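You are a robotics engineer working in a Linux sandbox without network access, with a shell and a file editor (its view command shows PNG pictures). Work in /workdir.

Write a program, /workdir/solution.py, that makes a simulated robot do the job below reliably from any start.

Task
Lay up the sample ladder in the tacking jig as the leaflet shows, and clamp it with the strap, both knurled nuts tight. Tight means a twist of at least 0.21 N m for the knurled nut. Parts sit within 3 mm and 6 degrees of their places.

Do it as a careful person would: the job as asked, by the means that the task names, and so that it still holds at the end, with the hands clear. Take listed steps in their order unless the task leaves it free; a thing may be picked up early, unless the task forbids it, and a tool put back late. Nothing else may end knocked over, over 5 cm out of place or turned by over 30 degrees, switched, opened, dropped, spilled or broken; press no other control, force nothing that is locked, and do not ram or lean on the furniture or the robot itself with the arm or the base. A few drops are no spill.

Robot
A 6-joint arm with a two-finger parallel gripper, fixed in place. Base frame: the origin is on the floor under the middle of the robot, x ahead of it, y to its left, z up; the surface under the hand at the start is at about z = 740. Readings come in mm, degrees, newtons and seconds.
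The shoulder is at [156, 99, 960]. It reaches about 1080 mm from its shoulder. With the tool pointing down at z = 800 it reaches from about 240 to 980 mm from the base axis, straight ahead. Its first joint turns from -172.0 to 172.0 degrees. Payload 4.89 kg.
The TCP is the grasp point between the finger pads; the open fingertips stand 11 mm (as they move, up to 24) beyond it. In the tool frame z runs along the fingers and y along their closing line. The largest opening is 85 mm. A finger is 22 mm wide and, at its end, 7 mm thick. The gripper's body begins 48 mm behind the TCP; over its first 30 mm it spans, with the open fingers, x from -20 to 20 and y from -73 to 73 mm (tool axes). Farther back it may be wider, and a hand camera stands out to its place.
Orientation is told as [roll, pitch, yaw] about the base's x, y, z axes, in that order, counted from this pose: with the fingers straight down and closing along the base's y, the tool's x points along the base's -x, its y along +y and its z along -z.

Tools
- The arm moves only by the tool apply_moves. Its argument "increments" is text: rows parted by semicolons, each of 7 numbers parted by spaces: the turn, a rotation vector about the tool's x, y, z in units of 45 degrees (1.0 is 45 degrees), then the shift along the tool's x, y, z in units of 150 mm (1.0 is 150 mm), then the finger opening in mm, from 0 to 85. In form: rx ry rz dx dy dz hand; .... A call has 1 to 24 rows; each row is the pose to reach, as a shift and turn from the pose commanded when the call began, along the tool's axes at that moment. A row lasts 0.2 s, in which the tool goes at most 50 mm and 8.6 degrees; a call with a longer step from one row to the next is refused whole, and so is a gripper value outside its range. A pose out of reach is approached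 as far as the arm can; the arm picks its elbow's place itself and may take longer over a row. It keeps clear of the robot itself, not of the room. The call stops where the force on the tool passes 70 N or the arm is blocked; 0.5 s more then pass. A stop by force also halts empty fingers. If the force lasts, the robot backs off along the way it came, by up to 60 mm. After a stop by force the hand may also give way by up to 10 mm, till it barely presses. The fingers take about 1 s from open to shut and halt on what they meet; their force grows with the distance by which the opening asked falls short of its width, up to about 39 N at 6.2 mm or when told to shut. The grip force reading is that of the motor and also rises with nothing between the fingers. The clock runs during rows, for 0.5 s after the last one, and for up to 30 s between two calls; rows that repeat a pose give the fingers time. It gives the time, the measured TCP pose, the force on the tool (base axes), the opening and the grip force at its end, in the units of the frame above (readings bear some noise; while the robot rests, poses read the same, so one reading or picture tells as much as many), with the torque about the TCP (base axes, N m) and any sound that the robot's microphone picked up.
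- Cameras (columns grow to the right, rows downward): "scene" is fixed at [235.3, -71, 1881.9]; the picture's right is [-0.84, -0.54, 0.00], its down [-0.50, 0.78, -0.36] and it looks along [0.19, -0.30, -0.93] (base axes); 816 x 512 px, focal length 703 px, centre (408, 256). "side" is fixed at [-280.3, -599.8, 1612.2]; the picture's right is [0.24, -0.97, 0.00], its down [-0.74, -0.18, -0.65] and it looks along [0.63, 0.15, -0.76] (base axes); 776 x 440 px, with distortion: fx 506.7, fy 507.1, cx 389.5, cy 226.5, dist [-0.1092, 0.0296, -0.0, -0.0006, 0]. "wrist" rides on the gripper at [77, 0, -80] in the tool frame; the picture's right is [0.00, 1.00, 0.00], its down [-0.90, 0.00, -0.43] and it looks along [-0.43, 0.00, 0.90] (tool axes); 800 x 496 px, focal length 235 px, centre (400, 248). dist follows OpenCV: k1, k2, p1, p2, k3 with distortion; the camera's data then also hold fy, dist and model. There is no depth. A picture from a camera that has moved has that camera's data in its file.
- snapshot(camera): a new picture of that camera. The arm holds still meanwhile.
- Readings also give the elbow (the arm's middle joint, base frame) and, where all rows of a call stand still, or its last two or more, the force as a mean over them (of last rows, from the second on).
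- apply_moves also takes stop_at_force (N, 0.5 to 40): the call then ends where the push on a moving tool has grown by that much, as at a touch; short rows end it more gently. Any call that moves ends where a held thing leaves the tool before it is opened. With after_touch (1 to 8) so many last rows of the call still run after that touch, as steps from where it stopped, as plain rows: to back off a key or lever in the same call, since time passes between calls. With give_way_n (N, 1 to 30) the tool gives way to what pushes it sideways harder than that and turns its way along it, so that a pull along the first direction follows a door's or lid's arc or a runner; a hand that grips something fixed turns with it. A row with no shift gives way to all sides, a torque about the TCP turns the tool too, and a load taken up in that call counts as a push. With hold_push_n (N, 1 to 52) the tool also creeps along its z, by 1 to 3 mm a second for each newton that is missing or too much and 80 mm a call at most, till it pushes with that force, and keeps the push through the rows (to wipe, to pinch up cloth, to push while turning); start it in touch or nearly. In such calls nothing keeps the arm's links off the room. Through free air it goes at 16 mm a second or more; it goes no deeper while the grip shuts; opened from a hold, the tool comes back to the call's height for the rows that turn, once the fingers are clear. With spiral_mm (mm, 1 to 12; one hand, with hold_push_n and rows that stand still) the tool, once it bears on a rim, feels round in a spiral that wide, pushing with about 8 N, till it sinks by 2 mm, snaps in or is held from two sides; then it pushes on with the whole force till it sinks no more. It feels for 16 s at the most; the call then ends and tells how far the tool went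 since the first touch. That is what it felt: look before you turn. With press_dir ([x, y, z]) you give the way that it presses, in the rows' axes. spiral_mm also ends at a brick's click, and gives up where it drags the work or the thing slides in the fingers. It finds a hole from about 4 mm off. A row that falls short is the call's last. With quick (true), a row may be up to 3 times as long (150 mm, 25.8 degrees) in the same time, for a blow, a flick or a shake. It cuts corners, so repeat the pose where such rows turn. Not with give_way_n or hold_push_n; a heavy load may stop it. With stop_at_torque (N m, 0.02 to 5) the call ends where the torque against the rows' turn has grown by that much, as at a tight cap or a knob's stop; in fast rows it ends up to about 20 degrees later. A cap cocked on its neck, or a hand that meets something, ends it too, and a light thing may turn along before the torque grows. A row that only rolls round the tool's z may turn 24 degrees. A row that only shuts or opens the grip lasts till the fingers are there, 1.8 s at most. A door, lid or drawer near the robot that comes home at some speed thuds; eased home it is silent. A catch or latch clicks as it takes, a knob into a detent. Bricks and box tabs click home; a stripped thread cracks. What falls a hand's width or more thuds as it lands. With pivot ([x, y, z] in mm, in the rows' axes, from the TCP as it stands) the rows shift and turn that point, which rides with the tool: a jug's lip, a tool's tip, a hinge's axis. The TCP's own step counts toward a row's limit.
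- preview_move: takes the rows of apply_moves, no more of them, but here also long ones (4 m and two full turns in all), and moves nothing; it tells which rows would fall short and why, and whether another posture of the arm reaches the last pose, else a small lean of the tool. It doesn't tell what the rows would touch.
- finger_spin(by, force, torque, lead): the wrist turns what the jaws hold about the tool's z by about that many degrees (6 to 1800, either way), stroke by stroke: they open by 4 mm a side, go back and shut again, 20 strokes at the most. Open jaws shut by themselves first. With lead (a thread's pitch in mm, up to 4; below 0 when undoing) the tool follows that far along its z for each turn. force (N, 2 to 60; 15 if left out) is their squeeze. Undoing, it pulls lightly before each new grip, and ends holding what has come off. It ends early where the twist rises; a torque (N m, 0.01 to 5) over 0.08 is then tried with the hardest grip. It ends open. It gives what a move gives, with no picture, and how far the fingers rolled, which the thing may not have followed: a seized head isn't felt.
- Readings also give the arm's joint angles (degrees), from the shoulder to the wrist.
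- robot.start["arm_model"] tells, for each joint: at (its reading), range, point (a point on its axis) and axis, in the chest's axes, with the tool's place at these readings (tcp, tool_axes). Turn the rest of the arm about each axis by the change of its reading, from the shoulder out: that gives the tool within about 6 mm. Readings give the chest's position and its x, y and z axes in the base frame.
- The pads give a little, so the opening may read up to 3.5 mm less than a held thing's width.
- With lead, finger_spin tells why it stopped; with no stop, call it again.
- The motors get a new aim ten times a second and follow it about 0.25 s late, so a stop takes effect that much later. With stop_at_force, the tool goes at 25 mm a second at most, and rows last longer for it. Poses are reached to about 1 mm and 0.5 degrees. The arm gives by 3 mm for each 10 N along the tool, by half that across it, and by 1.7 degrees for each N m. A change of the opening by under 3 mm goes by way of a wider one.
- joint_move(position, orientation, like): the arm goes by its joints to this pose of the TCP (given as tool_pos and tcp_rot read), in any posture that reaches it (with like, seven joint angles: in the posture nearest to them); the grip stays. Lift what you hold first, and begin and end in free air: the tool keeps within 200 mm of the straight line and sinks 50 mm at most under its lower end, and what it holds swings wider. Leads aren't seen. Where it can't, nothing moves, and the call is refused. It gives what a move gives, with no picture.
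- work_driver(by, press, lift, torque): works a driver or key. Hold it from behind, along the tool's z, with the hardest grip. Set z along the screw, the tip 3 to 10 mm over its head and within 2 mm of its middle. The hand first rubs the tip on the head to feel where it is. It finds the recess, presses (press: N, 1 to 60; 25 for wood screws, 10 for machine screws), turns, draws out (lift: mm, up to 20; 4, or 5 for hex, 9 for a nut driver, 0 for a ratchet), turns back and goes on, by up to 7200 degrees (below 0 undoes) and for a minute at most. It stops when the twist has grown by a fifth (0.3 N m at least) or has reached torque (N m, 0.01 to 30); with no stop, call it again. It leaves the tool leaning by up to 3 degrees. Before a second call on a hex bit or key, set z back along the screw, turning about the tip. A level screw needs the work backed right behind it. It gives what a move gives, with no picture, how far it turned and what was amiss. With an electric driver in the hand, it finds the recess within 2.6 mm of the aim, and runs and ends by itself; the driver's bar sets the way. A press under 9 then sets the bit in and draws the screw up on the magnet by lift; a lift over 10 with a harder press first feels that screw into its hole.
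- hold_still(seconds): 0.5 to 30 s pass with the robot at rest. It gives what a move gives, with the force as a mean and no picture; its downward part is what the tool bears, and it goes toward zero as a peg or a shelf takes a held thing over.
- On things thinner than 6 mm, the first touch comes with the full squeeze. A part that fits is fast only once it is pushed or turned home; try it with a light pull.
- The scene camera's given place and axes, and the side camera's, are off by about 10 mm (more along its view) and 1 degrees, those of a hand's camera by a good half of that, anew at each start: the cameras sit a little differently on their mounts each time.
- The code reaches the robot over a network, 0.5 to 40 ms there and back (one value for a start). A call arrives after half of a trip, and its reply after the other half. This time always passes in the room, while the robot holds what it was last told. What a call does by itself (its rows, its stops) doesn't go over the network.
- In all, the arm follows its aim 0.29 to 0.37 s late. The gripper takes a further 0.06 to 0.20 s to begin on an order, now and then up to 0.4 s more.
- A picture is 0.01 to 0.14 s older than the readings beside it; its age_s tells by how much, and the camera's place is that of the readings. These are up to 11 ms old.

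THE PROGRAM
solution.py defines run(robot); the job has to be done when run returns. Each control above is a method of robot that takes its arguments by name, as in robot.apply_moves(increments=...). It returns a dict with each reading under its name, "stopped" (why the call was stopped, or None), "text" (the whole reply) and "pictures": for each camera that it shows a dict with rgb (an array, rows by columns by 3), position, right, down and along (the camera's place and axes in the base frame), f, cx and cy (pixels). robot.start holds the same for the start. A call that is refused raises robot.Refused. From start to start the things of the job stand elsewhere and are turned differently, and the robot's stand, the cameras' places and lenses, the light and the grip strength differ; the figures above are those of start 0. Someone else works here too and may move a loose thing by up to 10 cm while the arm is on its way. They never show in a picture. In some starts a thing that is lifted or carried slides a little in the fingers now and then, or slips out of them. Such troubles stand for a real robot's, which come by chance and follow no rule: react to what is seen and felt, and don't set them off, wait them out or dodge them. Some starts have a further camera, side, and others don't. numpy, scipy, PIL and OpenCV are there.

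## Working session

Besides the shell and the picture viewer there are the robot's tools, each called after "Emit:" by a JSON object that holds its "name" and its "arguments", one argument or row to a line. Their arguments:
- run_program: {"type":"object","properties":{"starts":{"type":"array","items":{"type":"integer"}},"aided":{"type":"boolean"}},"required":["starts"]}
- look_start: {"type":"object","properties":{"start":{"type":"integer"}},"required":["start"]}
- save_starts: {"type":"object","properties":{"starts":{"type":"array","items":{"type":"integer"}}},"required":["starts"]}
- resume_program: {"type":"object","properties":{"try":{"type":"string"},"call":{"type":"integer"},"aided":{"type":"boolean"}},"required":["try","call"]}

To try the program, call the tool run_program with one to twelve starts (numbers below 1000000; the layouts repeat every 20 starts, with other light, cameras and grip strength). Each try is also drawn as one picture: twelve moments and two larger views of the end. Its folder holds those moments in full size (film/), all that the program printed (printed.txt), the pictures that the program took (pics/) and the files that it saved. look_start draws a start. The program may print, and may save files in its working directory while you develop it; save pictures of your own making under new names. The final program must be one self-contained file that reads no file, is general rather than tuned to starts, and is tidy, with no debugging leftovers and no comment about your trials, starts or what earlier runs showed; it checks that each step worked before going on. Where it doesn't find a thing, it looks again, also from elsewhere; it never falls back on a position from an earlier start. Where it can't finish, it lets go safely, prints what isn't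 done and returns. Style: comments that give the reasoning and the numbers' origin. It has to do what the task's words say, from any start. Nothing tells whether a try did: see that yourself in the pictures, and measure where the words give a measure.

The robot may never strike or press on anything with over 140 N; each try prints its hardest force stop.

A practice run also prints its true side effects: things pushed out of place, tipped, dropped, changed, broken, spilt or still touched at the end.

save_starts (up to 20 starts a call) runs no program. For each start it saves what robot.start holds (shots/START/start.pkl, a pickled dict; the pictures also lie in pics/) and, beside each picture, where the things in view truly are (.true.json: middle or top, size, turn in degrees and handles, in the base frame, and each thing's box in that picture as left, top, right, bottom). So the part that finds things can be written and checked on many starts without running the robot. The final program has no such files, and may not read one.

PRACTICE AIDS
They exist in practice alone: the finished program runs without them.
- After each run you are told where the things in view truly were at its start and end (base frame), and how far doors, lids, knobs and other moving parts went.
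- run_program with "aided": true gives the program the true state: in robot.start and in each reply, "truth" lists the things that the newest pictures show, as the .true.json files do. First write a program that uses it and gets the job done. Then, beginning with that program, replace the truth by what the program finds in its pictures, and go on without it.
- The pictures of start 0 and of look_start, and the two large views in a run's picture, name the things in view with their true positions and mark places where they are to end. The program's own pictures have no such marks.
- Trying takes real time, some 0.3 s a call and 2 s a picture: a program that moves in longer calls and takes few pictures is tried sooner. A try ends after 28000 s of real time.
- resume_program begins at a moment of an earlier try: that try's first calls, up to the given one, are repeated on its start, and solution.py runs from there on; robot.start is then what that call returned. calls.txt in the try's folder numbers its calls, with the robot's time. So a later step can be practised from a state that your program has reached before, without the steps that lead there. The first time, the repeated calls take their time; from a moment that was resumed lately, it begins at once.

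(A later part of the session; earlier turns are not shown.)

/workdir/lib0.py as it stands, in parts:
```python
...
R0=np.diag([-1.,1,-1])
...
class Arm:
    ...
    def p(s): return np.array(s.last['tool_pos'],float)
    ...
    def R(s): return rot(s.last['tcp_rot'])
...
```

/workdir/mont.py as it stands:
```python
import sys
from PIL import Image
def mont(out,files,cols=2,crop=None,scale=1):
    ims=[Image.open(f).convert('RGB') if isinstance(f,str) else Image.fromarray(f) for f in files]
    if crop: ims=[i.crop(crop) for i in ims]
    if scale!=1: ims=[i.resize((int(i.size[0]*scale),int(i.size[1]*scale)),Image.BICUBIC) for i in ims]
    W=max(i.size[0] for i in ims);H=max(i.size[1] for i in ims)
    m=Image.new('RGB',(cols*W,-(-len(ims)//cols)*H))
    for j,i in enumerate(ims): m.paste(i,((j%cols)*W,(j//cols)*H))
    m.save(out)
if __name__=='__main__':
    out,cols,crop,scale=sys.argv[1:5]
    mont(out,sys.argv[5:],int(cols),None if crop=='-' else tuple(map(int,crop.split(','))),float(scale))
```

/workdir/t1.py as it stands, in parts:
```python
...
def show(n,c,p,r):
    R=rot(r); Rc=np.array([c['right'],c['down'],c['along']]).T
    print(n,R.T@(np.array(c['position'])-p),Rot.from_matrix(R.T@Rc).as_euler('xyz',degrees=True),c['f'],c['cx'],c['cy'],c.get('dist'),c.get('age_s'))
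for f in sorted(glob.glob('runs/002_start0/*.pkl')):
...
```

Emit:
{"name": "run_program", "arguments": {
  "starts": [0,6,4],
  "aided": true
}}

```text
start 0: the program ran to its end; ended at 82 s after 79 calls; force stops 0; side effects: none; picture: runs/003_start0/film.png
truly, at the start (base frame, mm): thick curved bar middle [759.0, -153.0, 765.0], turned -45.0 degrees; thin curved bar middle [723.0, -189.0, 764.0], turned -45.0 degrees; long end bar middle [172.0, -549.0, 764.0], turned -135.0 degrees; short cross bar middle [126.0, -508.0, 764.0], turned -135.0 degrees; short cross bar middle [146.0, -532.0, 764.0], turned -135.0 degrees; short cross bar middle [194.0, -571.0, 764.0], turned -135.0 degrees; short cross bar middle [214.0, -595.0, 764.0], turned -135.0 degrees; short cross bar middle [256.0, -641.0, 764.0], turned -135.0 degrees; short cross bar middle [282.0, -659.0, 764.0], turned -135.0 degrees; long end bar middle [236.0, -617.0, 764.0], turned -135.0 degrees; stop pin middle [263.0, -815.0, 763.0], turned -82.0 degrees; stop pin middle [576.0, -566.0, 763.0], turned -11.0 degrees; stop pin middle [513.0, -567.0, 763.0], turned 21.0 degrees; stop pin middle [119.0, -669.0, 763.0], turned 140.0 degrees; hold-down strap middle [798.0, -114.0, 763.0], turned -45.0 degrees; clamp washer middle [370.0, -650.0, 759.0], turned -135.0 degrees
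truly, at the end (base frame, mm): thick curved bar middle [759.0, -153.0, 765.0], turned -45.0 degrees; thin curved bar middle [723.0, -189.0, 764.0], turned -45.0 degrees; long end bar middle [172.0, -549.0, 764.0], turned -135.0 degrees; short cross bar middle [126.0, -508.0, 764.0], turned -135.0 degrees; short cross bar middle [146.0, -532.0, 764.0], turned -135.0 degrees; short cross bar middle [194.0, -571.0, 764.0], turned -135.0 degrees; short cross bar middle [214.0, -595.0, 764.0], turned -135.0 degrees; short cross bar middle [256.0, -641.0, 764.0], turned -135.0 degrees; short cross bar middle [282.0, -659.0, 764.0], turned -135.0 degrees; long end bar middle [236.0, -617.0, 764.0], turned -135.0 degrees; stop pin middle [263.0, -815.0, 763.0], turned -82.0 degrees; stop pin middle [576.0, -566.0, 763.0], turned -11.0 degrees; stop pin middle [513.0, -567.0, 763.0], turned 21.0 degrees; stop pin middle [119.0, -669.0, 763.0], turned 140.0 degrees; hold-down strap middle [798.0, -114.0, 763.0], turned -45.0 degrees; clamp washer middle [370.0, -650.0, 759.0], turned -135.0 degrees
 860. ]
t 67.2 err [-0.7 -0.2 -0.4] [-0.07 -0.21  0.  ] F [0.5, -0.3, -0.2] g 85.1 0.0 [-56.4, 15.6, 0.0, 117.5, 133.2, 89.9, -11.4] []
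      [ 448.8 -342.8  860. ]
t 68.0 err [-0.4 -0.2 -0.4] [-0.07 -0.21  0.  ] F [-0.3, 0.9, -0.9] g 85.1 0.1 [-56.4, 15.6, 0.0, 117.5, 133.2, 89.9, -11.4] []
      [ 448.8 -342.8  860. ]
t 68.8 err [-0.6 -1.1 -0.7] [-0.07 -0.21  0.  ] F [-0.6, 0.3, 0.3] g 85.1 0.0 [-56.5, 15.5, 0.0, 117.6, 133.2, 89.9, -11.5] []
      [ 448.3 -343.7  859.7]
t 69.6 err [-0.2 -1.1 -0.7] [-0.07 -0.21  0.  ] F [0.4, 0.0, 0.8] g 85.1 0.0 [-56.5, 15.5, 0.0, 117.6, 133.2, 89.9, -11.5] []
      [ 448.4 -343.7  859.7]
t 70.5 err [ 0.  -1.1 -0.7] [-0.07 -0.21  0.  ] F [0.5, 0.3, -0.2] g 85.1 0.1 [-56.5, 15.5, 0.0, 117.6, 133.2, 89.9, -11.5] []
      [ 448.3 -343.7  859.7]
t 71.3 err [ 0.4 -1.1 -0.7] [-0.07 -0.21  0.  ] F [1.5, -0.1, -0.5] g 85.1 0.2 [-56.5, 15.5, 0.0, 117.6, 133.2, 89.9, -11.5] []
      [ 448.4 -343.7  859.7]
t 72.1 err [ 0.7 -1.1 -0.7] [-0.07 -0.21  0.  ] F [0.4, 0.1, -0.4] g 85.1 0.2 [-56.5, 15.5, 0.0, 117.6, 133.2, 89.9, -11.5] []
      [ 448.4 -343.7  859.7]
t 72.9 err [ 0.  -0.1 -0.6] [-0.14 -0.28  0.  ] F [-0.1, -0.1, 0.0] g 85.1 0.0 [-56.5, 15.4, 0.0, 117.7, 133.3, 89.9, -11.5] []
      [ 447.4 -342.7  859.8]
t 73.7 err [ 0.3 -0.1 -0.7] [-0.07 -0.21  0.  ] F [-0.6, 0.2, 0.4] g 85.1 0.0 [-56.5, 15.4, 0.0, 117.7, 133.3, 89.9, -11.5] []
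      [ 447.4 -342.7  859.7]
t 74.6 err [-0.8  0.3 -0.4] [-0.14 -0.28  0.  ] F [-0.6, -1.1, -1.1] g 85.1 0.0 [-56.6, 15.3, 0.0, 117.9, 133.3, 89.9, -11.6] []
      [ 446.  -342.3  860. ]
t 75.4 err [-0.6  0.2 -0.9] [-0.07 -0.21  0.  ] F [0.8, -0.1, 0.2] g 85.1 0.0 [-56.6, 15.6, 0.0, 118.1, 133.8, 89.9, -11.6] []
      [ 446.2 -342.4  856.5]
t 76.2 err [-0.8  0.2  0.1] [-0.07 -0.21  0.  ] F [0.2, -0.3, 0.3] g 85.1 0.0 [-56.6, 15.8, 0.0, 118.2, 134.2, 89.9, -11.6] []
      [ 446.  -342.4  854.5]
t 77.0 err [-0.8  0.1 -0. ] [-0.07 -0.21  0.  ] F [0.2, 1.5, -0.1] g 85.1 0.1 [-56.6, 16.2, 0.0, 118.3, 134.6, 89.9, -11.6] []
      [ 446.  -342.5  851.4]
t 77.8 err [-0.3 -0.5  0.1] [-0.07 -0.21  0.  ] F [0.6, 0.3, 0.4] g 85.1 0.1 [-56.6, 16.6, 0.0, 118.4, 135.1, 89.9, -11.6] []
      [ 446.5 -343.1  848.5]
[ 446.5 -343.1  848.5] [0.0, -0.1, -45.0] [-0.3, -0.7, -0.1] [0.09, -0.12, 0.07] [-0.01, 0.01, -0.03]
[ 446.5 -343.1  848.5] [0.0, -0.1, -45.0] [-0.3, 0.7, 0.2] [-0.03, 0.01, -0.07] [-0.01, -0.01, 0.02]
[ 446.5 -343.1  848.5] [0.0, -0.1, -45.0] [-0.2, -0.4, 0.2] [0.06, 0.25, 0.01] [-0.03, -0.01, -0.04]

start 6: the program ran to its end; ended at 88 s after 84 calls; force stops 0; side effects: none; picture: runs/003_start6/film.png
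truly, at the start (base frame, mm): thick curved bar middle [758.0, -83.0, 765.0], turned -45.0 degrees; thin curved bar middle [656.0, -121.0, 746.0], turned 132.0 degrees; long end bar middle [172.0, -479.0, 764.0], turned -135.0 degrees; short cross bar middle [126.0, -437.0, 764.0], turned -135.0 degrees; short cross bar middle [153.0, -455.0, 764.0], turned -135.0 degrees; short cross bar middle [194.0, -501.0, 764.0], turned -135.0 degrees; short cross bar middle [214.0, -525.0, 764.0], turned -135.0 degrees; short cross bar middle [255.0, -571.0, 764.0], turned -135.0 degrees; short cross bar middle [282.0, -588.0, 764.0], turned -135.0 degrees; long end bar middle [236.0, -546.0, 764.0], turned -135.0 degrees; stop pin middle [589.0, -438.0, 763.0], turned 116.0 degrees; stop pin middle [256.0, -321.0, 763.0], turned -57.0 degrees; stop pin middle [416.0, -601.0, 771.0], turned 86.0 degrees; stop pin middle [455.0, -712.0, 748.0], turned -61.0 degrees; hold-down strap middle [798.0, -43.0, 763.0], turned -45.0 degrees; clamp washer middle [370.0, -579.0, 759.0], turned -135.0 degrees
truly, at the end (base frame, mm): thick curved bar middle [758.0, -83.0, 765.0], turned -45.0 degrees; thin curved bar middle [656.0, -121.0, 746.0], turned 132.0 degrees; long end bar middle [172.0, -479.0, 764.0], turned -135.0 degrees; short cross bar middle [126.0, -437.0, 764.0], turned -135.0 degrees; short cross bar middle [153.0, -455.0, 764.0], turned -135.0 degrees; short cross bar middle [194.0, -501.0, 764.0], turned -135.0 degrees; short cross bar middle [214.0, -525.0, 764.0], turned -135.0 degrees; short cross bar middle [255.0, -571.0, 764.0], turned -135.0 degrees; short cross bar middle [282.0, -588.0, 764.0], turned -135.0 degrees; long end bar middle [236.0, -546.0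, 764.0], turned -135.0 degrees; stop pin middle [589.0, -438.0, 763.0], turned 116.0 degrees; stop pin middle [256.0, -321.0, 763.0], turned -57.0 degrees; stop pin middle [416.0, -601.0, 771.0], turned 86.0 degrees; stop pin middle [455.0, -712.0, 748.0], turned -61.0 degrees; hold-down strap middle [798.0, -43.0, 763.0], turned -45.0 degrees; clamp washer middle [370.0, -579.0, 759.0], turned -135.0 degrees

      [ 446.9 -270.   861.2]
t 72.6 err [ 0.7 -0.9 -1. ] [ 0.14  0.28 -0.  ] F [-0.2, -0.6, -0.1] g 85.2 0.0 [-51.4, 10.1, 0.0, 124.4, 134.1, 90.0, -6.3] []
      [ 446.9 -270.   861.1]
t 73.4 err [ 1.  -0.9 -1. ] [ 0.14  0.28 -0.  ] F [-0.2, -0.1, 0.1] g 85.2 0.0 [-51.4, 10.1, 0.0, 124.4, 134.1, 90.0, -6.3] []
      [ 446.9 -270.   861.1]
t 74.2 err [ 1.3 -0.9 -0.9] [ 0.14  0.28 -0.  ] F [-0.3, 0.0, -0.1] g 85.2 0.0 [-51.4, 10.1, 0.0, 124.4, 134.1, 90.0, -6.3] []
      [ 446.9 -270.   861.2]
t 75.1 err [ 2.  -0.1 -0.7] [ 0.14  0.28 -0.  ] F [-0.1, 0.8, -0.4] g 85.2 0.1 [-51.3, 10.0, 0.0, 124.5, 134.1, 90.0, -6.2] []
      [ 447.3 -269.2  861.4]
t 75.9 err [ 1.2  0.3 -0.7] [ 0.14  0.28 -0.  ] F [0.8, -0.1, -0.1] g 85.2 0.0 [-51.4, 9.9, 0.0, 124.6, 134.1, 90.0, -6.3] []
      [ 446.2 -268.8  861.4]
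t 76.7 err [ 1.2 -0.8 -0.5] [ 0.14  0.28 -0.  ] F [0.2, 0.6, -0.6] g 85.2 0.1 [-51.5, 9.9, 0.0, 124.5, 134.1, 90.0, -6.4] []
      [ 445.9 -269.9  861.6]
t 77.5 err [ 0.8 -0.6 -0.7] [ 0.14  0.28 -0.  ] F [-0.3, 0.8, -0.6] g 85.2 0.1 [-51.6, 9.8, 0.0, 124.7, 134.1, 90.0, -6.5] []
      [ 445.2 -269.7  861.4]
t 78.4 err [ 0.9 -0.4 -1.8] [ 0.14  0.28 -0.  ] F [-0.7, -0.1, -0.3] g 85.2 0.0 [-51.6, 9.9, 0.0, 124.7, 134.3, 90.0, -6.5] []
      [ 445.  -269.5  860.3]
t 79.2 err [ 1.1 -1.4 -0.7] [ 0.14  0.28 -0.  ] F [-0.2, -0.5, 0.2] g 85.2 0.1 [-51.7, 9.9, 0.0, 124.6, 134.1, 90.0, -6.6] []
      [ 444.9 -270.5  861.4]
t 80.0 err [ 1.3 -1.4 -0.7] [ 0.14  0.28 -0.  ] F [0.0, -0.1, 0.6] g 85.2 0.0 [-51.7, 9.9, 0.0, 124.6, 134.1, 90.0, -6.6] []
      [ 444.8 -270.5  861.4]
t 80.9 err [ 1.3 -1.3 -1.1] [ 0.14  0.28 -0.  ] F [0.9, 0.1, 0.0] g 85.2 0.2 [-51.7, 10.2, 0.0, 124.8, 134.6, 90.0, -6.6] []
      [ 444.8 -270.4  858. ]
t 81.7 err [ 1.5 -0.4 -0.7] [ 0.14  0.28 -0.  ] F [-0.2, 0.3, 0.6] g 85.2 0.2 [-51.6, 10.5, 0.0, 125.0, 135.2, 90.0, -6.5] []
      [ 445.  -269.5  855.4]
t 82.5 err [ 1.6 -0.3 -0.9] [ 0.14  0.28 -0.  ] F [-0.3, -0.1, -0.3] g 85.2 0.2 [-51.6, 10.9, 0.0, 125.2, 135.7, 90.0, -6.5] []
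      [ 445.1 -269.4  852.2]
t 83.3 err [ 2.   0.6 -0.1] [ 0.14  0.28 -0.  ] F [-0.3, -0.9, -0.5] g 85.2 0.0 [-51.5, 11.1, 0.0, 125.4, 136.1, 90.0, -6.4] []
      [ 445.5 -268.5  850. ]
[ 445.5 -268.5  850. ] [0.1, 0.4, -45.1] [-0.1, 0.0, 0.1] [-0.16, 0.01, -0.16] [0.03, 0.01, 0.01]
[ 445.5 -268.5  850. ] [0.1, 0.4, -45.1] [0.1, 1.0, 0.3] [0.15, -0.06, 0.12] [0.03, 0.01, 0.04]
[ 445.5 -268.5  850. ] [0.1, 0.4, -45.1] [-0.2, -0.5, -0.8] [0.01, 0.08, 0.06] [-0.01, 0.0, -0.02]

start 4: the program ran to its end; ended at 82 s after 79 calls; force stops 0; side effects: none; picture: runs/003_start4/film.png
truly, at the start (base frame, mm): thick curved bar middle [794.0, -189.0, 765.0], turned -45.0 degrees; thin curved bar middle [758.0, -224.0, 764.0], turned -45.0 degrees; long end bar middle [207.0, -585.0, 764.0], turned -135.0 degrees; short cross bar middle [161.0, -543.0, 764.0], turned -135.0 degrees; short cross bar middle [181.0, -567.0, 764.0], turned -135.0 degrees; short cross bar middle [229.0, -607.0, 764.0], turned -135.0 degrees; short cross bar middle [249.0, -631.0, 764.0], turned -135.0 degrees; short cross bar middle [291.0, -677.0, 764.0], turned -135.0 degrees; short cross bar middle [317.0, -694.0, 764.0], turned -135.0 degrees; long end bar middle [271.0, -653.0, 764.0], turned -135.0 degrees; stop pin middle [578.0, -604.0, 763.0], turned -9.0 degrees; stop pin middle [635.0, -498.0, 763.0], turned -94.0 degrees; stop pin middle [350.0, -756.0, 771.0], turned -15.0 degrees; stop pin middle [401.0, -781.0, 771.0], turned -130.0 degrees; hold-down strap middle [834.0, -149.0, 763.0], turned -45.0 degrees; clamp washer middle [405.0, -685.0, 759.0], turned -135.0 degrees
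truly, at the end (base frame, mm): thick curved bar middle [794.0, -189.0, 765.0], turned -45.0 degrees; thin curved bar middle [758.0, -224.0, 764.0], turned -45.0 degrees; long end bar middle [207.0, -585.0, 764.0], turned -135.0 degrees; short cross bar middle [161.0, -543.0, 764.0], turned -135.0 degrees; short cross bar middle [181.0, -567.0, 764.0], turned -135.0 degrees; short cross bar middle [229.0, -607.0, 764.0], turned -135.0 degrees; short cross bar middle [249.0, -631.0, 764.0], turned -135.0 degrees; short cross bar middle [291.0, -677.0, 764.0], turned -135.0 degrees; short cross bar middle [317.0, -694.0, 764.0], turned -135.0 degrees; long end bar middle [271.0, -653.0, 764.0], turned -135.0 degrees; stop pin middle [578.0, -604.0, 763.0], turned -9.0 degrees; stop pin middle [635.0, -498.0, 763.0], turned -94.0 degrees; stop pin middle [350.0, -756.0, 771.0], turned -15.0 degrees; stop pin middle [401.0, -781.0, 771.0], turned -130.0 degrees; hold-down strap middle [834.0, -149.0, 763.0], turned -45.0 degrees; clamp washer middle [405.0, -685.0, 759.0], turned -135.0 degrees
83.7 -375.2  858.9]
t 67.2 err [-0.9  0.3 -0. ] [ 0.14 -0.14 -0.  ] F [0.4, -0.1, -0.1] g 85.2 0.0 [-55.3, 21.0, 0.0, 109.6, 130.3, 90.0, -9.9] []
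      [ 483.  -374.6  859. ]
t 68.0 err [-0.6  0.4 -0.2] [ 0.14 -0.14 -0.  ] F [-0.7, -0.8, -0.2] g 85.2 0.1 [-55.3, 21.0, 0.0, 109.6, 130.3, 90.0, -9.9] []
      [ 483.  -374.5  858.8]
t 68.8 err [-0.3  0.4 -0.2] [ 0.14 -0.14 -0.  ] F [-0.2, -0.1, 0.1] g 85.2 0.0 [-55.3, 21.0, 0.0, 109.6, 130.3, 90.0, -9.9] []
      [ 483.  -374.5  858.8]
t 69.6 err [-0.8 -0.3 -0. ] [ 0.14 -0.14 -0.  ] F [0.3, -0.3, -0.5] g 85.2 0.1 [-55.4, 21.0, 0.0, 109.6, 130.3, 90.0, -10.1] []
      [ 482.2 -375.2  859. ]
t 70.4 err [-0.5 -0.3 -0. ] [ 0.14 -0.14 -0.  ] F [0.4, 0.9, 0.7] g 85.2 0.1 [-55.4, 21.0, 0.0, 109.6, 130.3, 90.0, -10.1] []
      [ 482.2 -375.2  859. ]
t 71.2 err [-0.2 -0.3 -0. ] [ 0.14 -0.14 -0.  ] F [-0.2, 0.6, 0.5] g 85.2 0.0 [-55.4, 21.0, 0.0, 109.6, 130.3, 90.0, -10.1] []
      [ 482.2 -375.2  859. ]
t 72.0 err [ 0.1 -0.3 -0. ] [ 0.14 -0.14 -0.  ] F [-0.4, 0.5, 0.0] g 85.2 0.0 [-55.4, 21.0, 0.0, 109.6, 130.3, 90.0, -10.1] []
      [ 482.2 -375.2  859. ]
t 72.8 err [-1.   0.   0.2] [ 0.14 -0.14 -0.  ] F [-0.1, 0.1, 0.1] g 85.2 0.0 [-55.5, 20.9, 0.0, 109.8, 130.4, 90.0, -10.2] []
      [ 480.8 -374.9  859.2]
t 73.6 err [-0.7  0.   0.1] [ 0.14 -0.14 -0.  ] F [0.0, 0.4, -0.6] g 85.2 0.0 [-55.5, 20.9, 0.0, 109.8, 130.4, 90.0, -10.2] []
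      [ 480.8 -374.9  859.1]
t 74.4 err [-0.4  0.   0.1] [ 0.14 -0.14 -0.  ] F [0.6, 0.6, 0.1] g 85.2 0.0 [-55.5, 20.9, 0.0, 109.8, 130.4, 90.0, -10.2] []
      [ 480.8 -374.9  859.1]
t 75.2 err [-0.4  0.  -0.2] [ 0.14 -0.14 -0.  ] F [0.4, -0.1, 0.6] g 85.2 0.1 [-55.5, 21.2, 0.0, 109.9, 130.8, 90.0, -10.2] []
      [ 480.8 -374.9  855.8]
t 76.0 err [-0.6 -0.1  0.7] [ 0.14 -0.14 -0.  ] F [-1.0, 0.4, 0.1] g 85.2 0.1 [-55.5, 21.4, 0.0, 110.1, 131.1, 90.0, -10.2] []
      [ 480.6 -375.   853.7]
t 76.8 err [-1.1 -0.5 -0.2] [ 0.14 -0.14 -0.  ] F [-0.7, -0.5, 0.2] g 85.2 0.1 [-55.6, 21.7, 0.0, 110.3, 131.7, 90.0, -10.3] []
      [ 480.1 -375.4  849.8]
t 77.6 err [-1.  -0.5  0.6] [ 0.14 -0.14 -0.  ] F [0.1, 0.1, 0.4] g 85.2 0.0 [-55.6, 21.9, 0.0, 110.4, 132.0, 90.0, -10.3] []
      [ 480.2 -375.4  847.6]
[ 480.1 -375.3  847.6] [0.1, 0.3, -45.3] [-1.0, 0.3, 0.5] [0.02, -0.27, -0.21] [0.01, 0.01, -0.01]
[ 480.1 -375.3  847.6] [0.1, 0.3, -45.3] [0.5, 0.4, -0.4] [0.07, 0.06, -0.12] [-0.01, 0.03, 0.0]
[ 480.1 -375.3  847.6] [0.1, 0.3, -45.3] [-0.3, 1.0, -0.4] [0.03, 0.06, -0.22] [-0.04, 0.01, -0.01]
```

```bash
cd /workdir; ls runs; tail -n 68 runs/003_start0/printed.txt | cut -c1-150
```

```text
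002_start0
003_start0
003_start4
003_start6
t 47.1 err [-1.96 -1.35 -0.7 ] [-0.14 -0.14  0.  ] F [-0.2, 0.1, -0.4] g 85.1 0.0 [-26.5, 40.2, 0.0, 71.2, 111.6, 90.1, 18.6] []
t 48.7 err [ 0.64 -1.64  0.  ] [-0.14 -0.14  0.  ] F [-0.2, -0.3, -0.5] g 85.1 0.0 [-22.2, 25.7, 0.0, 95.3, 121.1, 90.1, 22.8] []
t 51.2 err [ 1.1  -2.01 -0.4 ] [-0.   -0.14  0.  ] F [0.0, 0.1, 0.1] g 85.1 0.1 [-55.4, 19.7, 0.0, 109.8, 129.6, 89.9, -10.4] []
t 52.2 err [ 0.8 -1.4 -0.1] [-0.14 -0.14  0.  ] F [0.0, 0.5, -0.3] g 85.1 0.1 [-55.6, 18.1, 0.0, 114.0, 132.3, 89.9, -10.6] []
   residual [ 0.8 -1.4 -0.1] [-0.14 -0.14  0.  ]
t 53.0 err [ 0.5 -0.9 -0.3] [ 0.14  0.   -0.  ] F [0.1, 0.2, 0.4] g 85.1 0.1 [-55.6, 18.1, 0.0, 113.9, 131.6, 89.9, -10.6] []
   residual [-0.3  0.5 -0.2] [ 0.28  0.14 -0.  ]
t 53.8 err [ 0.1 -0.4 -0.6] [-0.   -0.14  0.  ] F [-1.0, -0.4, -0.1] g 85.1 0.0 [-55.6, 17.9, 0.0, 114.3, 132.3, 89.9, -10.6] []
   residual [-0.4  0.5 -0.3] [-0.14 -0.14  0.  ]
t 54.7 err [-0.3  0.1 -0.8] [-0.14 -0.28 -0.  ] F [-0.1, 0.1, -0.3] g 85.1 0.0 [-55.6, 17.9, 0.0, 114.3, 132.3, 89.9, -10.6] []
   residual [-0.4  0.5 -0.2] [-0.14 -0.14  0.  ]
t 55.5 err [ 0.1 -0.4 -0.1] [ 0.21 -0.07 -0.  ] F [-0.7, -0.1, -0.3] g 85.1 0.1 [-55.6, 18.1, 0.0, 113.6, 131.4, 89.9, -10.6] []
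t 56.5 err [-1.1  0.2  0.1] [-0.14 -0.14  0.  ] F [-0.4, 0.6, 0.0] g 85.1 0.0 [-56.8, 15.2, 0.0, 118.1, 133.5, 89.9, -11.7] []
   residual [-1.1  0.2  0.1] [-0.14 -0.14  0.  ]
t 57.3 err [-0.6 -0.1 -1.2] [-0.21 -0.21  0.  ] F [0.3, 0.2, -0.3] g 85.1 0.0 [-56.6, 15.5, 0.0, 117.9, 133.5, 90.0, -11.6] []
   residual [ 0.5 -0.3 -1.3] [-0.07 -0.07  0.  ]
t 58.1 err [-1.   0.6 -1. ] [ 0.07 -0.07 -0.  ] F [-0.9, 0.2, 0.4] g 85.1 0.0 [-56.6, 15.3, 0.0, 117.7, 132.7, 89.9, -11.6] []
   residual [-0.4  0.7  0.2] [ 0.28  0.14 -0.  ]
t 59.0 err [-1.5  0.2 -0.8] [-0.   -0.14  0.  ] F [0.8, -0.3, -0.1] g 85.1 0.0 [-56.8, 15.3, 0.0, 118.0, 133.3, 89.9, -11.7] []
   residual [-0.5 -0.4  0.2] [-0.07 -0.07  0.  ]
t 59.8 err [-1.2  0.2 -0.6] [-0.07 -0.21  0.  ] F [-0.9, -0.6, -0.8] g 85.1 0.0 [-56.6, 15.3, 0.0, 117.9, 133.3, 90.0, -11.6] []
t 60.6 err [-1.2 -0.7 -0.6] [-0.07 -0.21  0.  ] F [0.0, 0.2, -0.5] g 85.1 0.1 [-56.6, 15.4, 0.0, 117.8, 133.3, 89.9, -11.6] []
      [ 446.5 -343.3  859.8]
t 61.4 err [-0.4 -0.1  0.5] [-0.14 -0.28  0.  ] F [-0.1, -0.2, 1.2] g 85.1 0.1 [-56.5, 15.3, 0.0, 117.7, 133.1, 90.0, -11.5] []
      [ 447.6 -342.7  860.9]
t 62.2 err [-0.8 -0.1  0.4] [-0.07 -0.21  0.  ] F [0.8, 0.3, 1.3] g 85.1 0.0 [-56.5, 15.3, 0.0, 117.7, 133.1, 89.9, -11.5] []
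      [ 447.5 -342.7  860.8]
t 63.1 err [-0.4  0.3  0.4] [-0.07 -0.21  0.  ] F [-0.4, -0.3, 0.0] g 85.1 0.1 [-56.4, 15.4, 0.0, 117.6, 133.1, 90.0, -11.4] []
      [ 448.2 -342.3  860.8]
t 63.9 err [-0.7  0.3  0.4] [-0.07 -0.21  0.  ] F [-0.8, -0.7, 0.5] g 85.1 0.2 [-56.4, 15.4, 0.0, 117.6, 133.1, 89.9, -11.4] []
      [ 448.2 -342.3  860.8]
t 64.7 err [-0.4 -0.3 -0.5] [-0.07 -0.21  0.  ] F [0.7, -0.9, 0.1] g 85.1 0.1 [-56.4, 15.6, 0.0, 117.5, 133.2, 89.9, -11.4] []
      [ 448.8 -342.9  859.9]
t 65.5 err [-0.7 -0.2 -0.4] [-0.07 -0.21  0.  ] F [-0.2, 0.6, 0.3] g 85.1 0.1 [-56.4, 15.6, 0.0, 117.5, 133.2, 89.9, -11.4] []
      [ 448.8 -342.8  860. ]
t 66.3 err [-1.  -0.2 -0.4] [-0.07 -0.21  0.  ] F [1.1, -0.2, -0.5] g 85.1 0.1 [-56.4, 15.6, 0.0, 117.5, 133.2, 89.9, -11.4] []
      [ 448.8 -342.8  860. ]
t 67.2 err [-0.7 -0.2 -0.4] [-0.07 -0.21  0.  ] F [0.5, -0.3, -0.2] g 85.1 0.0 [-56.4, 15.6, 0.0, 117.5, 133.2, 89.9, -11.4] []
      [ 448.8 -342.8  860. ]
t 68.0 err [-0.4 -0.2 -0.4] [-0.07 -0.21  0.  ] F [-0.3, 0.9, -0.9] g 85.1 0.1 [-56.4, 15.6, 0.0, 117.5, 133.2, 89.9, -11.4] []
      [ 448.8 -342.8  860. ]
t 68.8 err [-0.6 -1.1 -0.7] [-0.07 -0.21  0.  ] F [-0.6, 0.3, 0.3] g 85.1 0.0 [-56.5, 15.5, 0.0, 117.6, 133.2, 89.9, -11.5] []
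      [ 448.3 -343.7  859.7]
t 69.6 err [-0.2 -1.1 -0.7] [-0.07 -0.21  0.  ] F [0.4, 0.0, 0.8] g 85.1 0.0 [-56.5, 15.5, 0.0, 117.6, 133.2, 89.9, -11.5] []
      [ 448.4 -343.7  859.7]
t 70.5 err [ 0.  -1.1 -0.7] [-0.07 -0.21  0.  ] F [0.5, 0.3, -0.2] g 85.1 0.1 [-56.5, 15.5, 0.0, 117.6, 133.2, 89.9, -11.5] []
      [ 448.3 -343.7  859.7]
t 71.3 err [ 0.4 -1.1 -0.7] [-0.07 -0.21  0.  ] F [1.5, -0.1, -0.5] g 85.1 0.2 [-56.5, 15.5, 0.0, 117.6, 133.2, 89.9, -11.5] []
      [ 448.4 -343.7  859.7]
t 72.1 err [ 0.7 -1.1 -0.7] [-0.07 -0.21  0.  ] F [0.4, 0.1, -0.4] g 85.1 0.2 [-56.5, 15.5, 0.0, 117.6, 133.2, 89.9, -11.5] []
      [ 448.4 -343.7  859.7]
t 72.9 err [ 0.  -0.1 -0.6] [-0.14 -0.28  0.  ] F [-0.1, -0.1, 0.0] g 85.1 0.0 [-56.5, 15.4, 0.0, 117.7, 133.3, 89.9, -11.5] []
      [ 447.4 -342.7  859.8]
t 73.7 err [ 0.3 -0.1 -0.7] [-0.07 -0.21  0.  ] F [-0.6, 0.2, 0.4] g 85.1 0.0 [-56.5, 15.4, 0.0, 117.7, 133.3, 89.9, -11.5] []
      [ 447.4 -342.7  859.7]
t 74.6 err [-0.8  0.3 -0.4] [-0.14 -0.28  0.  ] F [-0.6, -1.1, -1.1] g 85.1 0.0 [-56.6, 15.3, 0.0, 117.9, 133.3, 89.9, -11.6] []
      [ 446.  -342.3  860. ]
t 75.4 err [-0.6  0.2 -0.9] [-0.07 -0.21  0.  ] F [0.8, -0.1, 0.2] g 85.1 0.0 [-56.6, 15.6, 0.0, 118.1, 133.8, 89.9, -11.6] []
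      [ 446.2 -342.4  856.5]
t 76.2 err [-0.8  0.2  0.1] [-0.07 -0.21  0.  ] F [0.2, -0.3, 0.3] g 85.1 0.0 [-56.6, 15.8, 0.0, 118.2, 134.2, 89.9, -11.6] []
      [ 446.  -342.4  854.5]
t 77.0 err [-0.8  0.1 -0. ] [-0.07 -0.21  0.  ] F [0.2, 1.5, -0.1] g 85.1 0.1 [-56.6, 16.2, 0.0, 118.3, 134.6, 89.9, -11.6] []
      [ 446.  -342.5  851.4]
t 77.8 err [-0.3 -0.5  0.1] [-0.07 -0.21  0.  ] F [0.6, 0.3, 0.4] g 85.1 0.1 [-56.6, 16.6, 0.0, 118.4, 135.1, 89.9, -11.6] []
      [ 446.5 -343.1  848.5]
[ 446.5 -343.1  848.5] [0.0, -0.1, -45.0] [-0.3, -0.7, -0.1] [0.09, -0.12, 0.07] [-0.01, 0.01, -0.03]
[ 446.5 -343.1  848.5] [0.0, -0.1, -45.0] [-0.3, 0.7, 0.2] [-0.03, 0.01, -0.07] [-0.01, -0.01, 0.02]
[ 446.5 -343.1  848.5] [0.0, -0.1, -45.0] [-0.2, -0.4, 0.2] [0.06, 0.25, 0.01] [-0.03, -0.01, -0.04]
```

```bash
cd /workdir; cat > dev.py <<'E'
from lib0 import *
from PIL import Image
from mont import mont
import glob
from scipy.optimize import least_squares
np.set_printoptions(suppress=True,precision=2,linewidth=200)
class V:
    def __init__(s,c):
        s.c=c; s.rgb=c['rgb']; s.p0=np.array(c['position']); s.R0=np.array([c['right'],c['down'],c['along']]).T; s.f=c['f']; s.cc=np.array([c['cx'],c['cy']])-.5
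        s.set(np.zeros(6)); s.gray=cv2.cvtColor(s.rgb,cv2.COLOR_RGB2GRAY).astype(np.float32)
    def set(s,x,O=np.zeros(3),F=B):
        s.p=F@(s.p0+s.R0@x[:3])-O; s.R=F@s.R0@Rot.from_rotvec(np.radians(x[3:6])).as_matrix()
        if len(x)>6: s.f=s.c['f']+x[6]; s.cc=np.array([s.c['cx'],s.c['cy']])-.5+x[7:9]
    def proj(s,P):
        q=(np.asarray(P,float)-s.p)@s.R; return q[...,:2]/np.maximum(q[...,2:],1)*s.f+s.cc
    def ray(s,px):
        d=s.R@np.r_[(np.array(px)-s.cc)/s.f,1]; return d/np.linalg.norm(d)
    def atz(s,px,z):
        d=s.ray(px); return s.p+d*(z-s.p[2])/d[2]
    def ortho(s,x0,x1,y0,y1,z,res,img=None):
        X,Y=np.meshgrid(np.arange(x0,x1+1e-6,res),np.arange(y1,y0-1e-6,-res))
        q=s.proj(np.stack([X,Y,0*X+z],-1)).astype(np.float32)
        return cv2.remap(s.rgb if img is None else img,q[...,0],q[...,1],cv2.INTER_CUBIC)
def load(d,pat='v*.pkl'): return [V(pickle.load(open(f,'rb'))) for f in sorted(glob.glob(d+'/'+pat))]
def tri(obs):
    rs=[(v.p,v.ray(p)) for v,p in obs]
    A=sum(np.eye(3)-np.outer(d,d) for o,d in rs);b=sum((np.eye(3)-np.outer(d,d))@o for o,d in rs)
    return np.linalg.solve(A,b)
def grid(im,x0,x1,y0,y1,res,step):
    im=im.copy(); o=im.copy()
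    for x in np.arange(np.ceil(x0/step)*step,x1,step):
        i=int(round((x-x0)/res)); cv2.line(o,(i,0),(i,9999),(255,0,255),1)
    for y in np.arange(np.ceil(y0/step)*step,y1,step):
        i=int(round((y1-y)/res)); cv2.line(o,(0,i),(9999,i),(255,0,255),1)
    im=cv2.addWeighted(im,.7,o,.3,0)
    for x in np.arange(np.ceil(x0/step)*step,x1,step):
        cv2.putText(im,'%g'%x,(int((x-x0)/res)+2,10),0,.35,(255,255,0))
    for y in np.arange(np.ceil(y0/step)*step,y1,step):
        cv2.putText(im,'%g'%y,(0,int((y1-y)/res)-2),0,.35,(255,255,0))
    return im
E
cat > t2.py <<'E'
from dev import *
vs=load('runs/003_start0')
for v in vs: v.set(np.zeros(6),np.array([-77,602,0]))
a=(-260,260,-130,130)
mont('pics/a.png',[grid(vs[i].ortho(*a,z,.35),*a,.35,20) for i,z in((1,752),(1,764))],1)
E
python3 t2.py
```

```text
(no output)
```

View /workdir/pics/a.png

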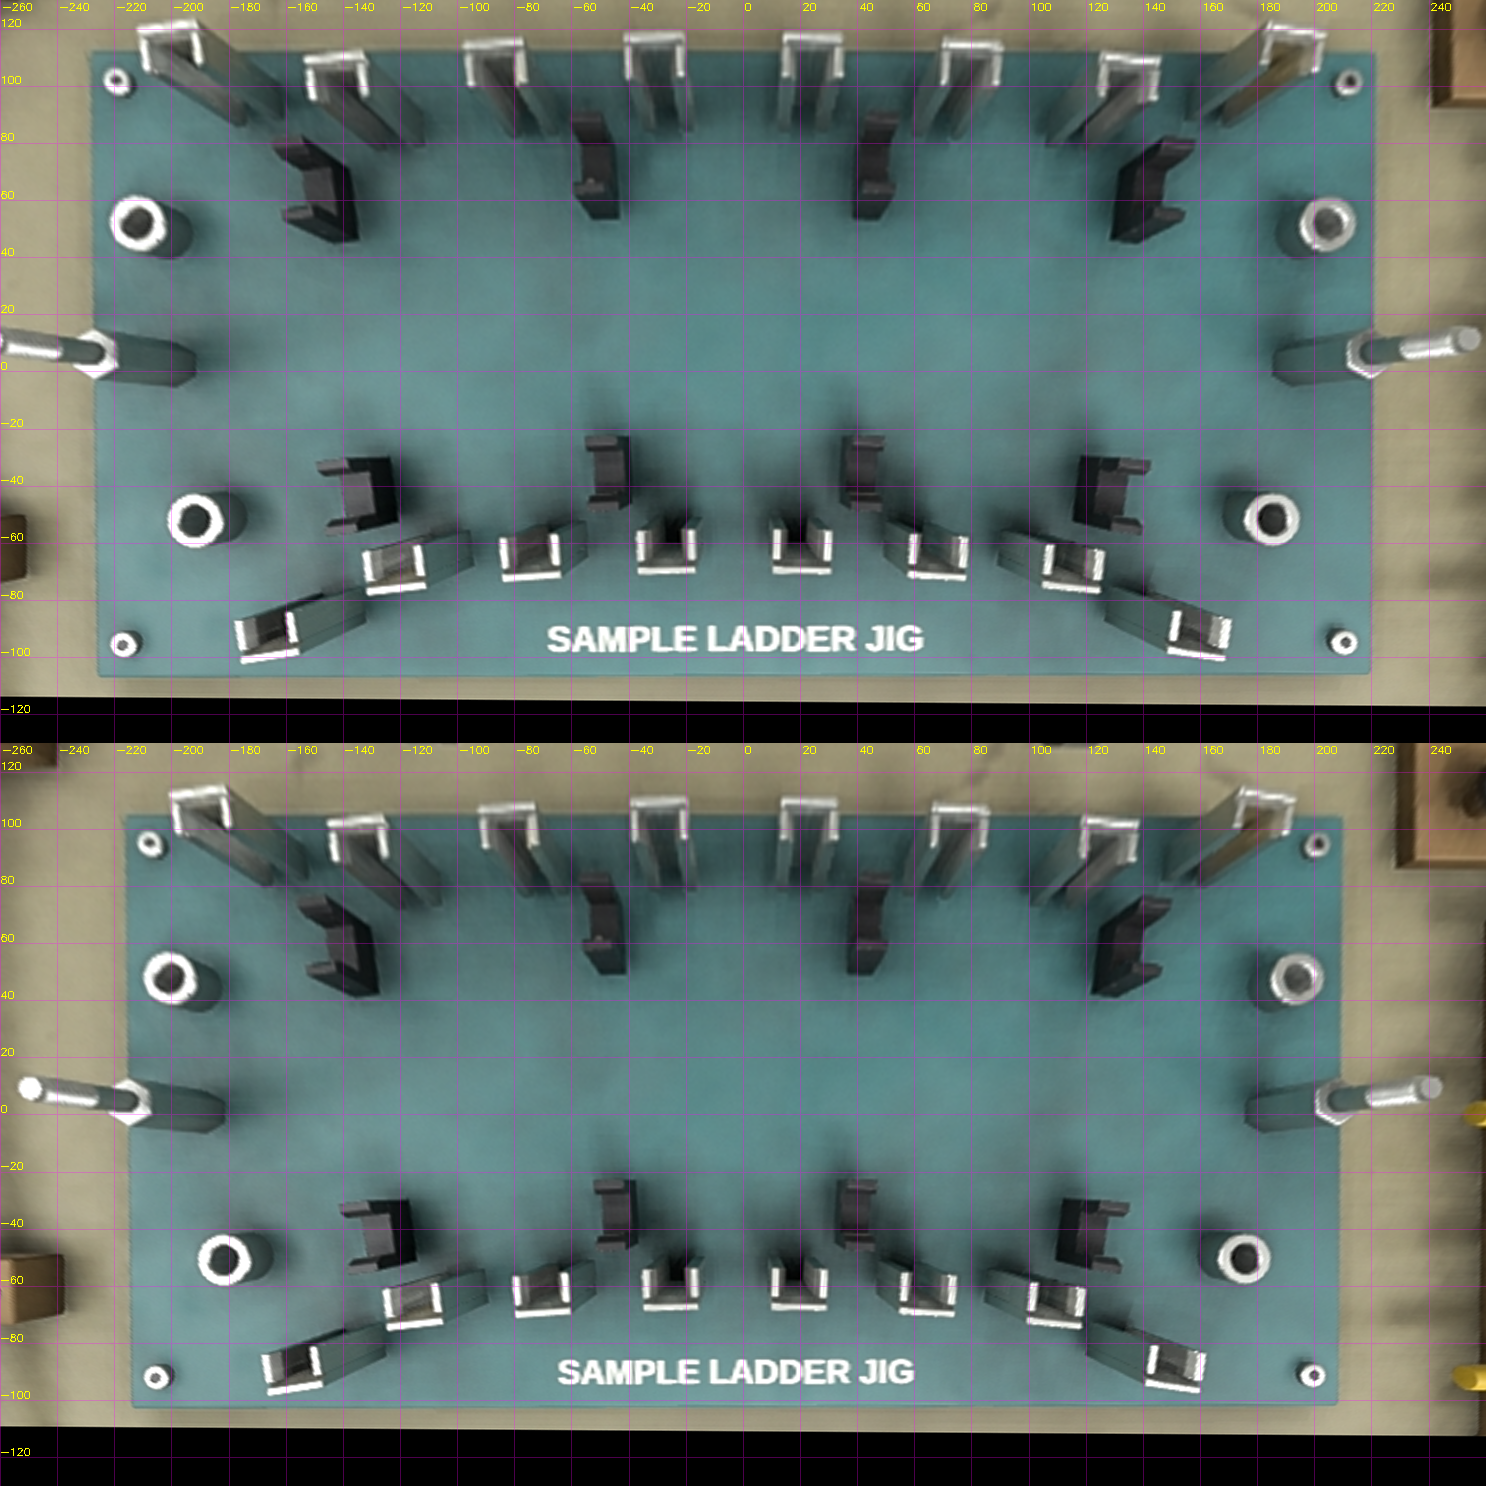

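```bash
cd /workdir; cat > ba.py <<'E'
from dev import *
def fingermask():
    m=np.zeros((496,800),np.uint8)
    L=np.array([(270,275),(335,275),(335,335),(300,420),(500,420),(465,335),(465,275),(530,275),(590,340),(690,370),(800,470),(800,496),(0,496),(0,470),(110,370),(210,340)])
    cv2.fillPoly(m,[L],1); return m
FM=fingermask()
def ring(v,P,ri,ro,S):
    q=v.proj(P)
    if not(15<q[0]<785 and 15<q[1]<480) or FM[int(q[1]),int(q[0])]: return
    res=.25; h=ro+2
    im=v.ortho(P[0]-h-S,P[0]+h+S,P[1]-h-S,P[1]+h+S,P[2],res,v.rgb[...,0].astype(np.float32))
    g=np.arange(-h,h+1e-6,res); r=np.hypot(*np.meshgrid(g,g))
    T=cv2.GaussianBlur(((r>ri)&(r<ro)).astype(np.float32),(0,0),2)
    c=cv2.matchTemplate(im,T,cv2.TM_CCOEFF_NORMED)
    i,j=np.unravel_index(c.argmax(),c.shape)
    if c[i,j]<.6 or min(i,j)<1 or max(i,j)>=c.shape[0]-1: return
    par=lambda a,b,c:.5*(a-c)/(a-2*b+c)
    dx=(j+par(*c[i,j-1:j+2]))*res-S; dy=S-(i+par(*c[i-1:i+2,j]))*res
    return v.proj(P+[dx,dy,0]),c[i,j]
def solve(d,O,intr=False):
    vs=load(d)
    L=np.array([(a*215,b*100,753) for a in(-1,1) for b in(-1,1)]+[(-193,45,766),(193,45,766),(-176,-53,766),(176,-53,766)],float)+[-3,3,0]
    rad=[(2,5)]*4+[(5,9)]*4
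    x=np.zeros(9 if intr else 6)
    for S in(14,4,2,2):
        for v in vs: v.set(x,O)
        obs=[(v,k,r[0]) for v in vs for k in range(8) if (r:=ring(v,L[k],*rad[k],S)) is not None]
        def f(y):
            for v in vs: v.set(y[24:],O)
            P=y[:24].reshape(8,3)
            return np.concatenate([v.proj(P[k])-q for v,k,q in obs])
        s=least_squares(f,np.r_[L.ravel(),x],loss='soft_l1',f_scale=.3)
        L=s.x[:24].reshape(8,3); x=s.x[24:]; r=f(s.x)
    print(len(obs),np.std(r),np.median(abs(r)),x); c=L[:4].mean(0)*[1,1,0]; print(c+O); print((L-c).T)
    r=r.reshape(-1,2)
    print([ (i,r[[o[0] is v for o in obs]].mean(0).round(2).tolist()) for i,v in enumerate(vs) if any(o[0] is v for o in obs)])
    return x,c+O
if __name__=='__main__':
  out={}
  for s,O in((0,(-77,602,0)),(6,(-127,552,0)),(4,(-77,652,0))):
    out[s]=solve(f'runs/003_start{s}',np.array(O))
    if s==0: solve(f'runs/003_start{s}',np.array(O),True)
  pickle.dump(out,open('cal003.pkl','wb'))
E
python3 ba.py
```

```text
69 0.18579345281739698 0.0850209005891287 [ 0.32  2.82  1.45  0.58 -0.18 -0.07]
[-79.27 605.22   0.  ]
[[-211.99 -212.14  212.1   212.03 -197.14  197.08 -179.37  179.25]
 [ -97.12   96.92  -96.86   97.06   45.24   45.27  -53.14  -52.98]
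 [ 754.71  754.5   754.83  754.56  763.39  762.95  763.23  763.31]]
[(0, [-0.12, -0.07]), (1, [0.01, -0.04]), (2, [0.1, -0.08]), (3, [-0.21, 0.01]), (4, [0.05, 0.14]), (5, [0.08, -0.08]), (6, [0.34, -0.11]), (7, [-0.06, 0.16]), (8, [-0.12, -0.09]), (9, [-0.07, 0.3]), (10, [0.13, 0.05]), (11, [-0.02, -0.02]), (12, [0.33, 0.11]), (13, [0.02, -0.08]), (14, [-0.1, -0.1]), (15, [-0.06, 0.02]), (16, [0.04, 0.07]), (17, [0.12, 0.02]), (18, [-0.28, 0.09]), (19, [-0.24, -0.08])]
69 0.18081308366098134 0.08929477278746845 [ 0.46  2.85  1.8   0.59 -0.18 -0.07 -0.41  0.22 -0.02]
[-79.25 605.2    0.  ]
[[-211.99 -212.12  212.08  212.03 -197.15  197.07 -179.39  179.23]
 [ -97.11   96.9   -96.84   97.04   45.26   45.28  -53.11  -52.96]
 [ 754.74  754.58  754.85  754.61  763.42  762.96  763.22  763.32]]
[(0, [-0.05, -0.02]), (1, [0.01, -0.03]), (2, [0.11, -0.1]), (3, [-0.25, -0.03]), (4, [0.07, 0.15]), (5, [0.07, -0.12]), (6, [0.33, -0.1]), (7, [-0.01, 0.18]), (8, [-0.08, -0.07]), (9, [-0.08, 0.24]), (10, [0.15, 0.07]), (11, [-0.02, -0.05]), (12, [0.38, 0.11]), (13, [-0.02, -0.08]), (14, [-0.1, -0.08]), (15, [-0.06, -0.02]), (16, [0.02, 0.04]), (17, [0.12, 0.0]), (18, [-0.29, 0.09]), (19, [-0.19, -0.06])]
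67 0.15944792160961113 0.10049849463788973 [ 3.96 -3.3   4.01  0.69  0.48  0.7 ]
[-131.44  554.98    0.  ]
[[-211.89 -212.12  212.08  211.93 -197.25  197.02 -179.33  179.23]
 [ -97.11   96.96  -96.88   97.03   45.29   45.29  -53.12  -53.05]
 [ 755.07  754.89  755.05  754.99  763.63  763.59  763.43  763.61]]
[(0, [-0.0, 0.02]), (1, [0.19, 0.13]), (2, [0.01, -0.1]), (3, [0.32, -0.01]), (4, [-0.1, 0.14]), (5, [0.18, -0.05]), (6, [0.07, -0.04]), (7, [-0.25, -0.05]), (8, [0.01, -0.01]), (9, [-0.13, 0.07]), (10, [0.13, 0.14]), (11, [-0.18, 0.01]), (12, [0.08, -0.01]), (13, [-0.1, 0.06]), (14, [-0.14, -0.18]), (15, [-0.06, 0.01]), (16, [-0.07, -0.1]), (17, [-0.16, -0.04]), (18, [-0.06, -0.13]), (19, [-0.02, -0.05])]
69 0.21656207039336522 0.14128874980396233 [-2.62 -3.05  1.09 -0.46  0.31  0.68]
[-79.34 656.     0.  ]
[[-211.97 -212.    211.98  211.99 -197.17  196.96 -179.25  179.17]
 [ -97.1    96.86  -96.92   97.17   45.2    45.32  -53.23  -52.95]
 [ 754.86  754.7   754.76  754.53  763.13  763.13  763.33  763.24]]
[(0, [0.08, 0.08]), (1, [-0.24, -0.23]), (2, [0.08, 0.12]), (3, [0.08, -0.2]), (4, [0.1, 0.15]), (5, [0.14, 0.22]), (6, [-0.32, 0.01]), (7, [0.3, -0.19]), (8, [0.09, -0.01]), (9, [-0.17, -0.1]), (10, [-0.0, 0.16]), (11, [0.23, 0.12]), (12, [-0.09, -0.15]), (13, [-0.37, 0.2]), (14, [0.02, 0.1]), (15, [0.13, 0.06]), (16, [-0.0, -0.14]), (17, [0.0, -0.16]), (18, [0.28, 0.05]), (19, [-0.02, 0.15])]
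```

```bash
cd /workdir; cat > t3.py <<'E'
from dev import *
from ba import FM
cal=pickle.load(open('cal003.pkl','rb'))
ZB={0:.25,6:.25,4:.4}
def views(s):
    vs=load(f'runs/003_start{s}'); x,O=cal[s]
    F=Rot.from_euler('z',-.033,degrees=True).as_matrix()
    for v in vs: v.set(x,F@O+[0,0,ZB[s]],F@B)
    return vs
def stack(vs,a,z,res,maxang=50):
    c=np.array([(a[0]+a[1])/2,(a[2]+a[3])/2,z]); o=[]
    for v in vs:
        q=v.proj(c); d=v.p-c
        if 25<q[0]<775 and 25<q[1]<470 and not FM[int(q[1]),int(q[0])] and np.degrees(np.arctan2(np.hypot(*d[:2]),d[2]))<maxang and d[2]<260: o.append(v.ortho(*a,z,res))
    return np.array(o,np.float32)
if __name__=='__main__':
    vs=views(0)+views(4)
    for n,c in dict(U=(20,-60),U2=(22,90),stud=(192,0),sad=(42,-37)).items():
        a=(c[0]-12,c[0]+12,c[1]-12,c[1]+12)
        sc=[]
        for z in range(750,830):
            m=stack(vs,a,z,.25).mean(0)[...,0]; m=cv2.GaussianBlur(m,(0,0),1); sc.append(np.mean(np.square(np.gradient(m))))
        sc=np.array(sc); print(n,[(750+i,sc[i].round(1)) for i in range(1,79) if sc[i]>max(sc[i-1],sc[i+1])])
    ims=[]
    for c,z in [((20,-60),793),((22,88),793),((192,0),783),((192,0),813),((42,-37),775),((42,-37),766),((45,63),777),((179.3,-53),763)]:
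        a=(c[0]-15,c[0]+15,c[1]-15,c[1]+15)
        ims.append(grid(np.median(stack(vs,a,z,.075),0).astype(np.uint8),*a,.075,5))
    mont('pics/a.png',ims,4)
E
python3 t3.py
```

```text
U [(758, np.float32(2.3)), (768, np.float32(2.9)), (773, np.float32(4.8)), (786, np.float32(52.6)), (798, np.float32(5.8)), (802, np.float32(5.2)), (806, np.float32(6.4)), (812, np.float32(6.2)), (815, np.float32(6.6)), (825, np.float32(5.4))]
U2 [(767, np.float32(2.1)), (771, np.float32(2.8)), (775, np.float32(3.4)), (786, np.float32(26.3)), (793, np.float32(4.0)), (799, np.float32(2.7)), (812, np.float32(1.2)), (814, np.float32(1.4)), (817, np.float32(1.0)), (825, np.float32(1.4))]
stud [(780, np.float32(16.5)), (788, np.float32(6.7)), (793, np.float32(7.6)), (805, np.float32(3.8)), (807, np.float32(4.7)), (817, np.float32(2.1)), (821, np.float32(1.6))]
sad [(751, np.float32(0.8)), (757, np.float32(0.8)), (764, np.float32(0.8)), (766, np.float32(0.8)), (776, np.float32(2.0)), (796, np.float32(0.3)), (806, np.float32(0.9)), (809, np.float32(0.8)), (815, np.float32(1.4)), (823, np.float32(1.1)), (827, np.float32(1.2))]
```

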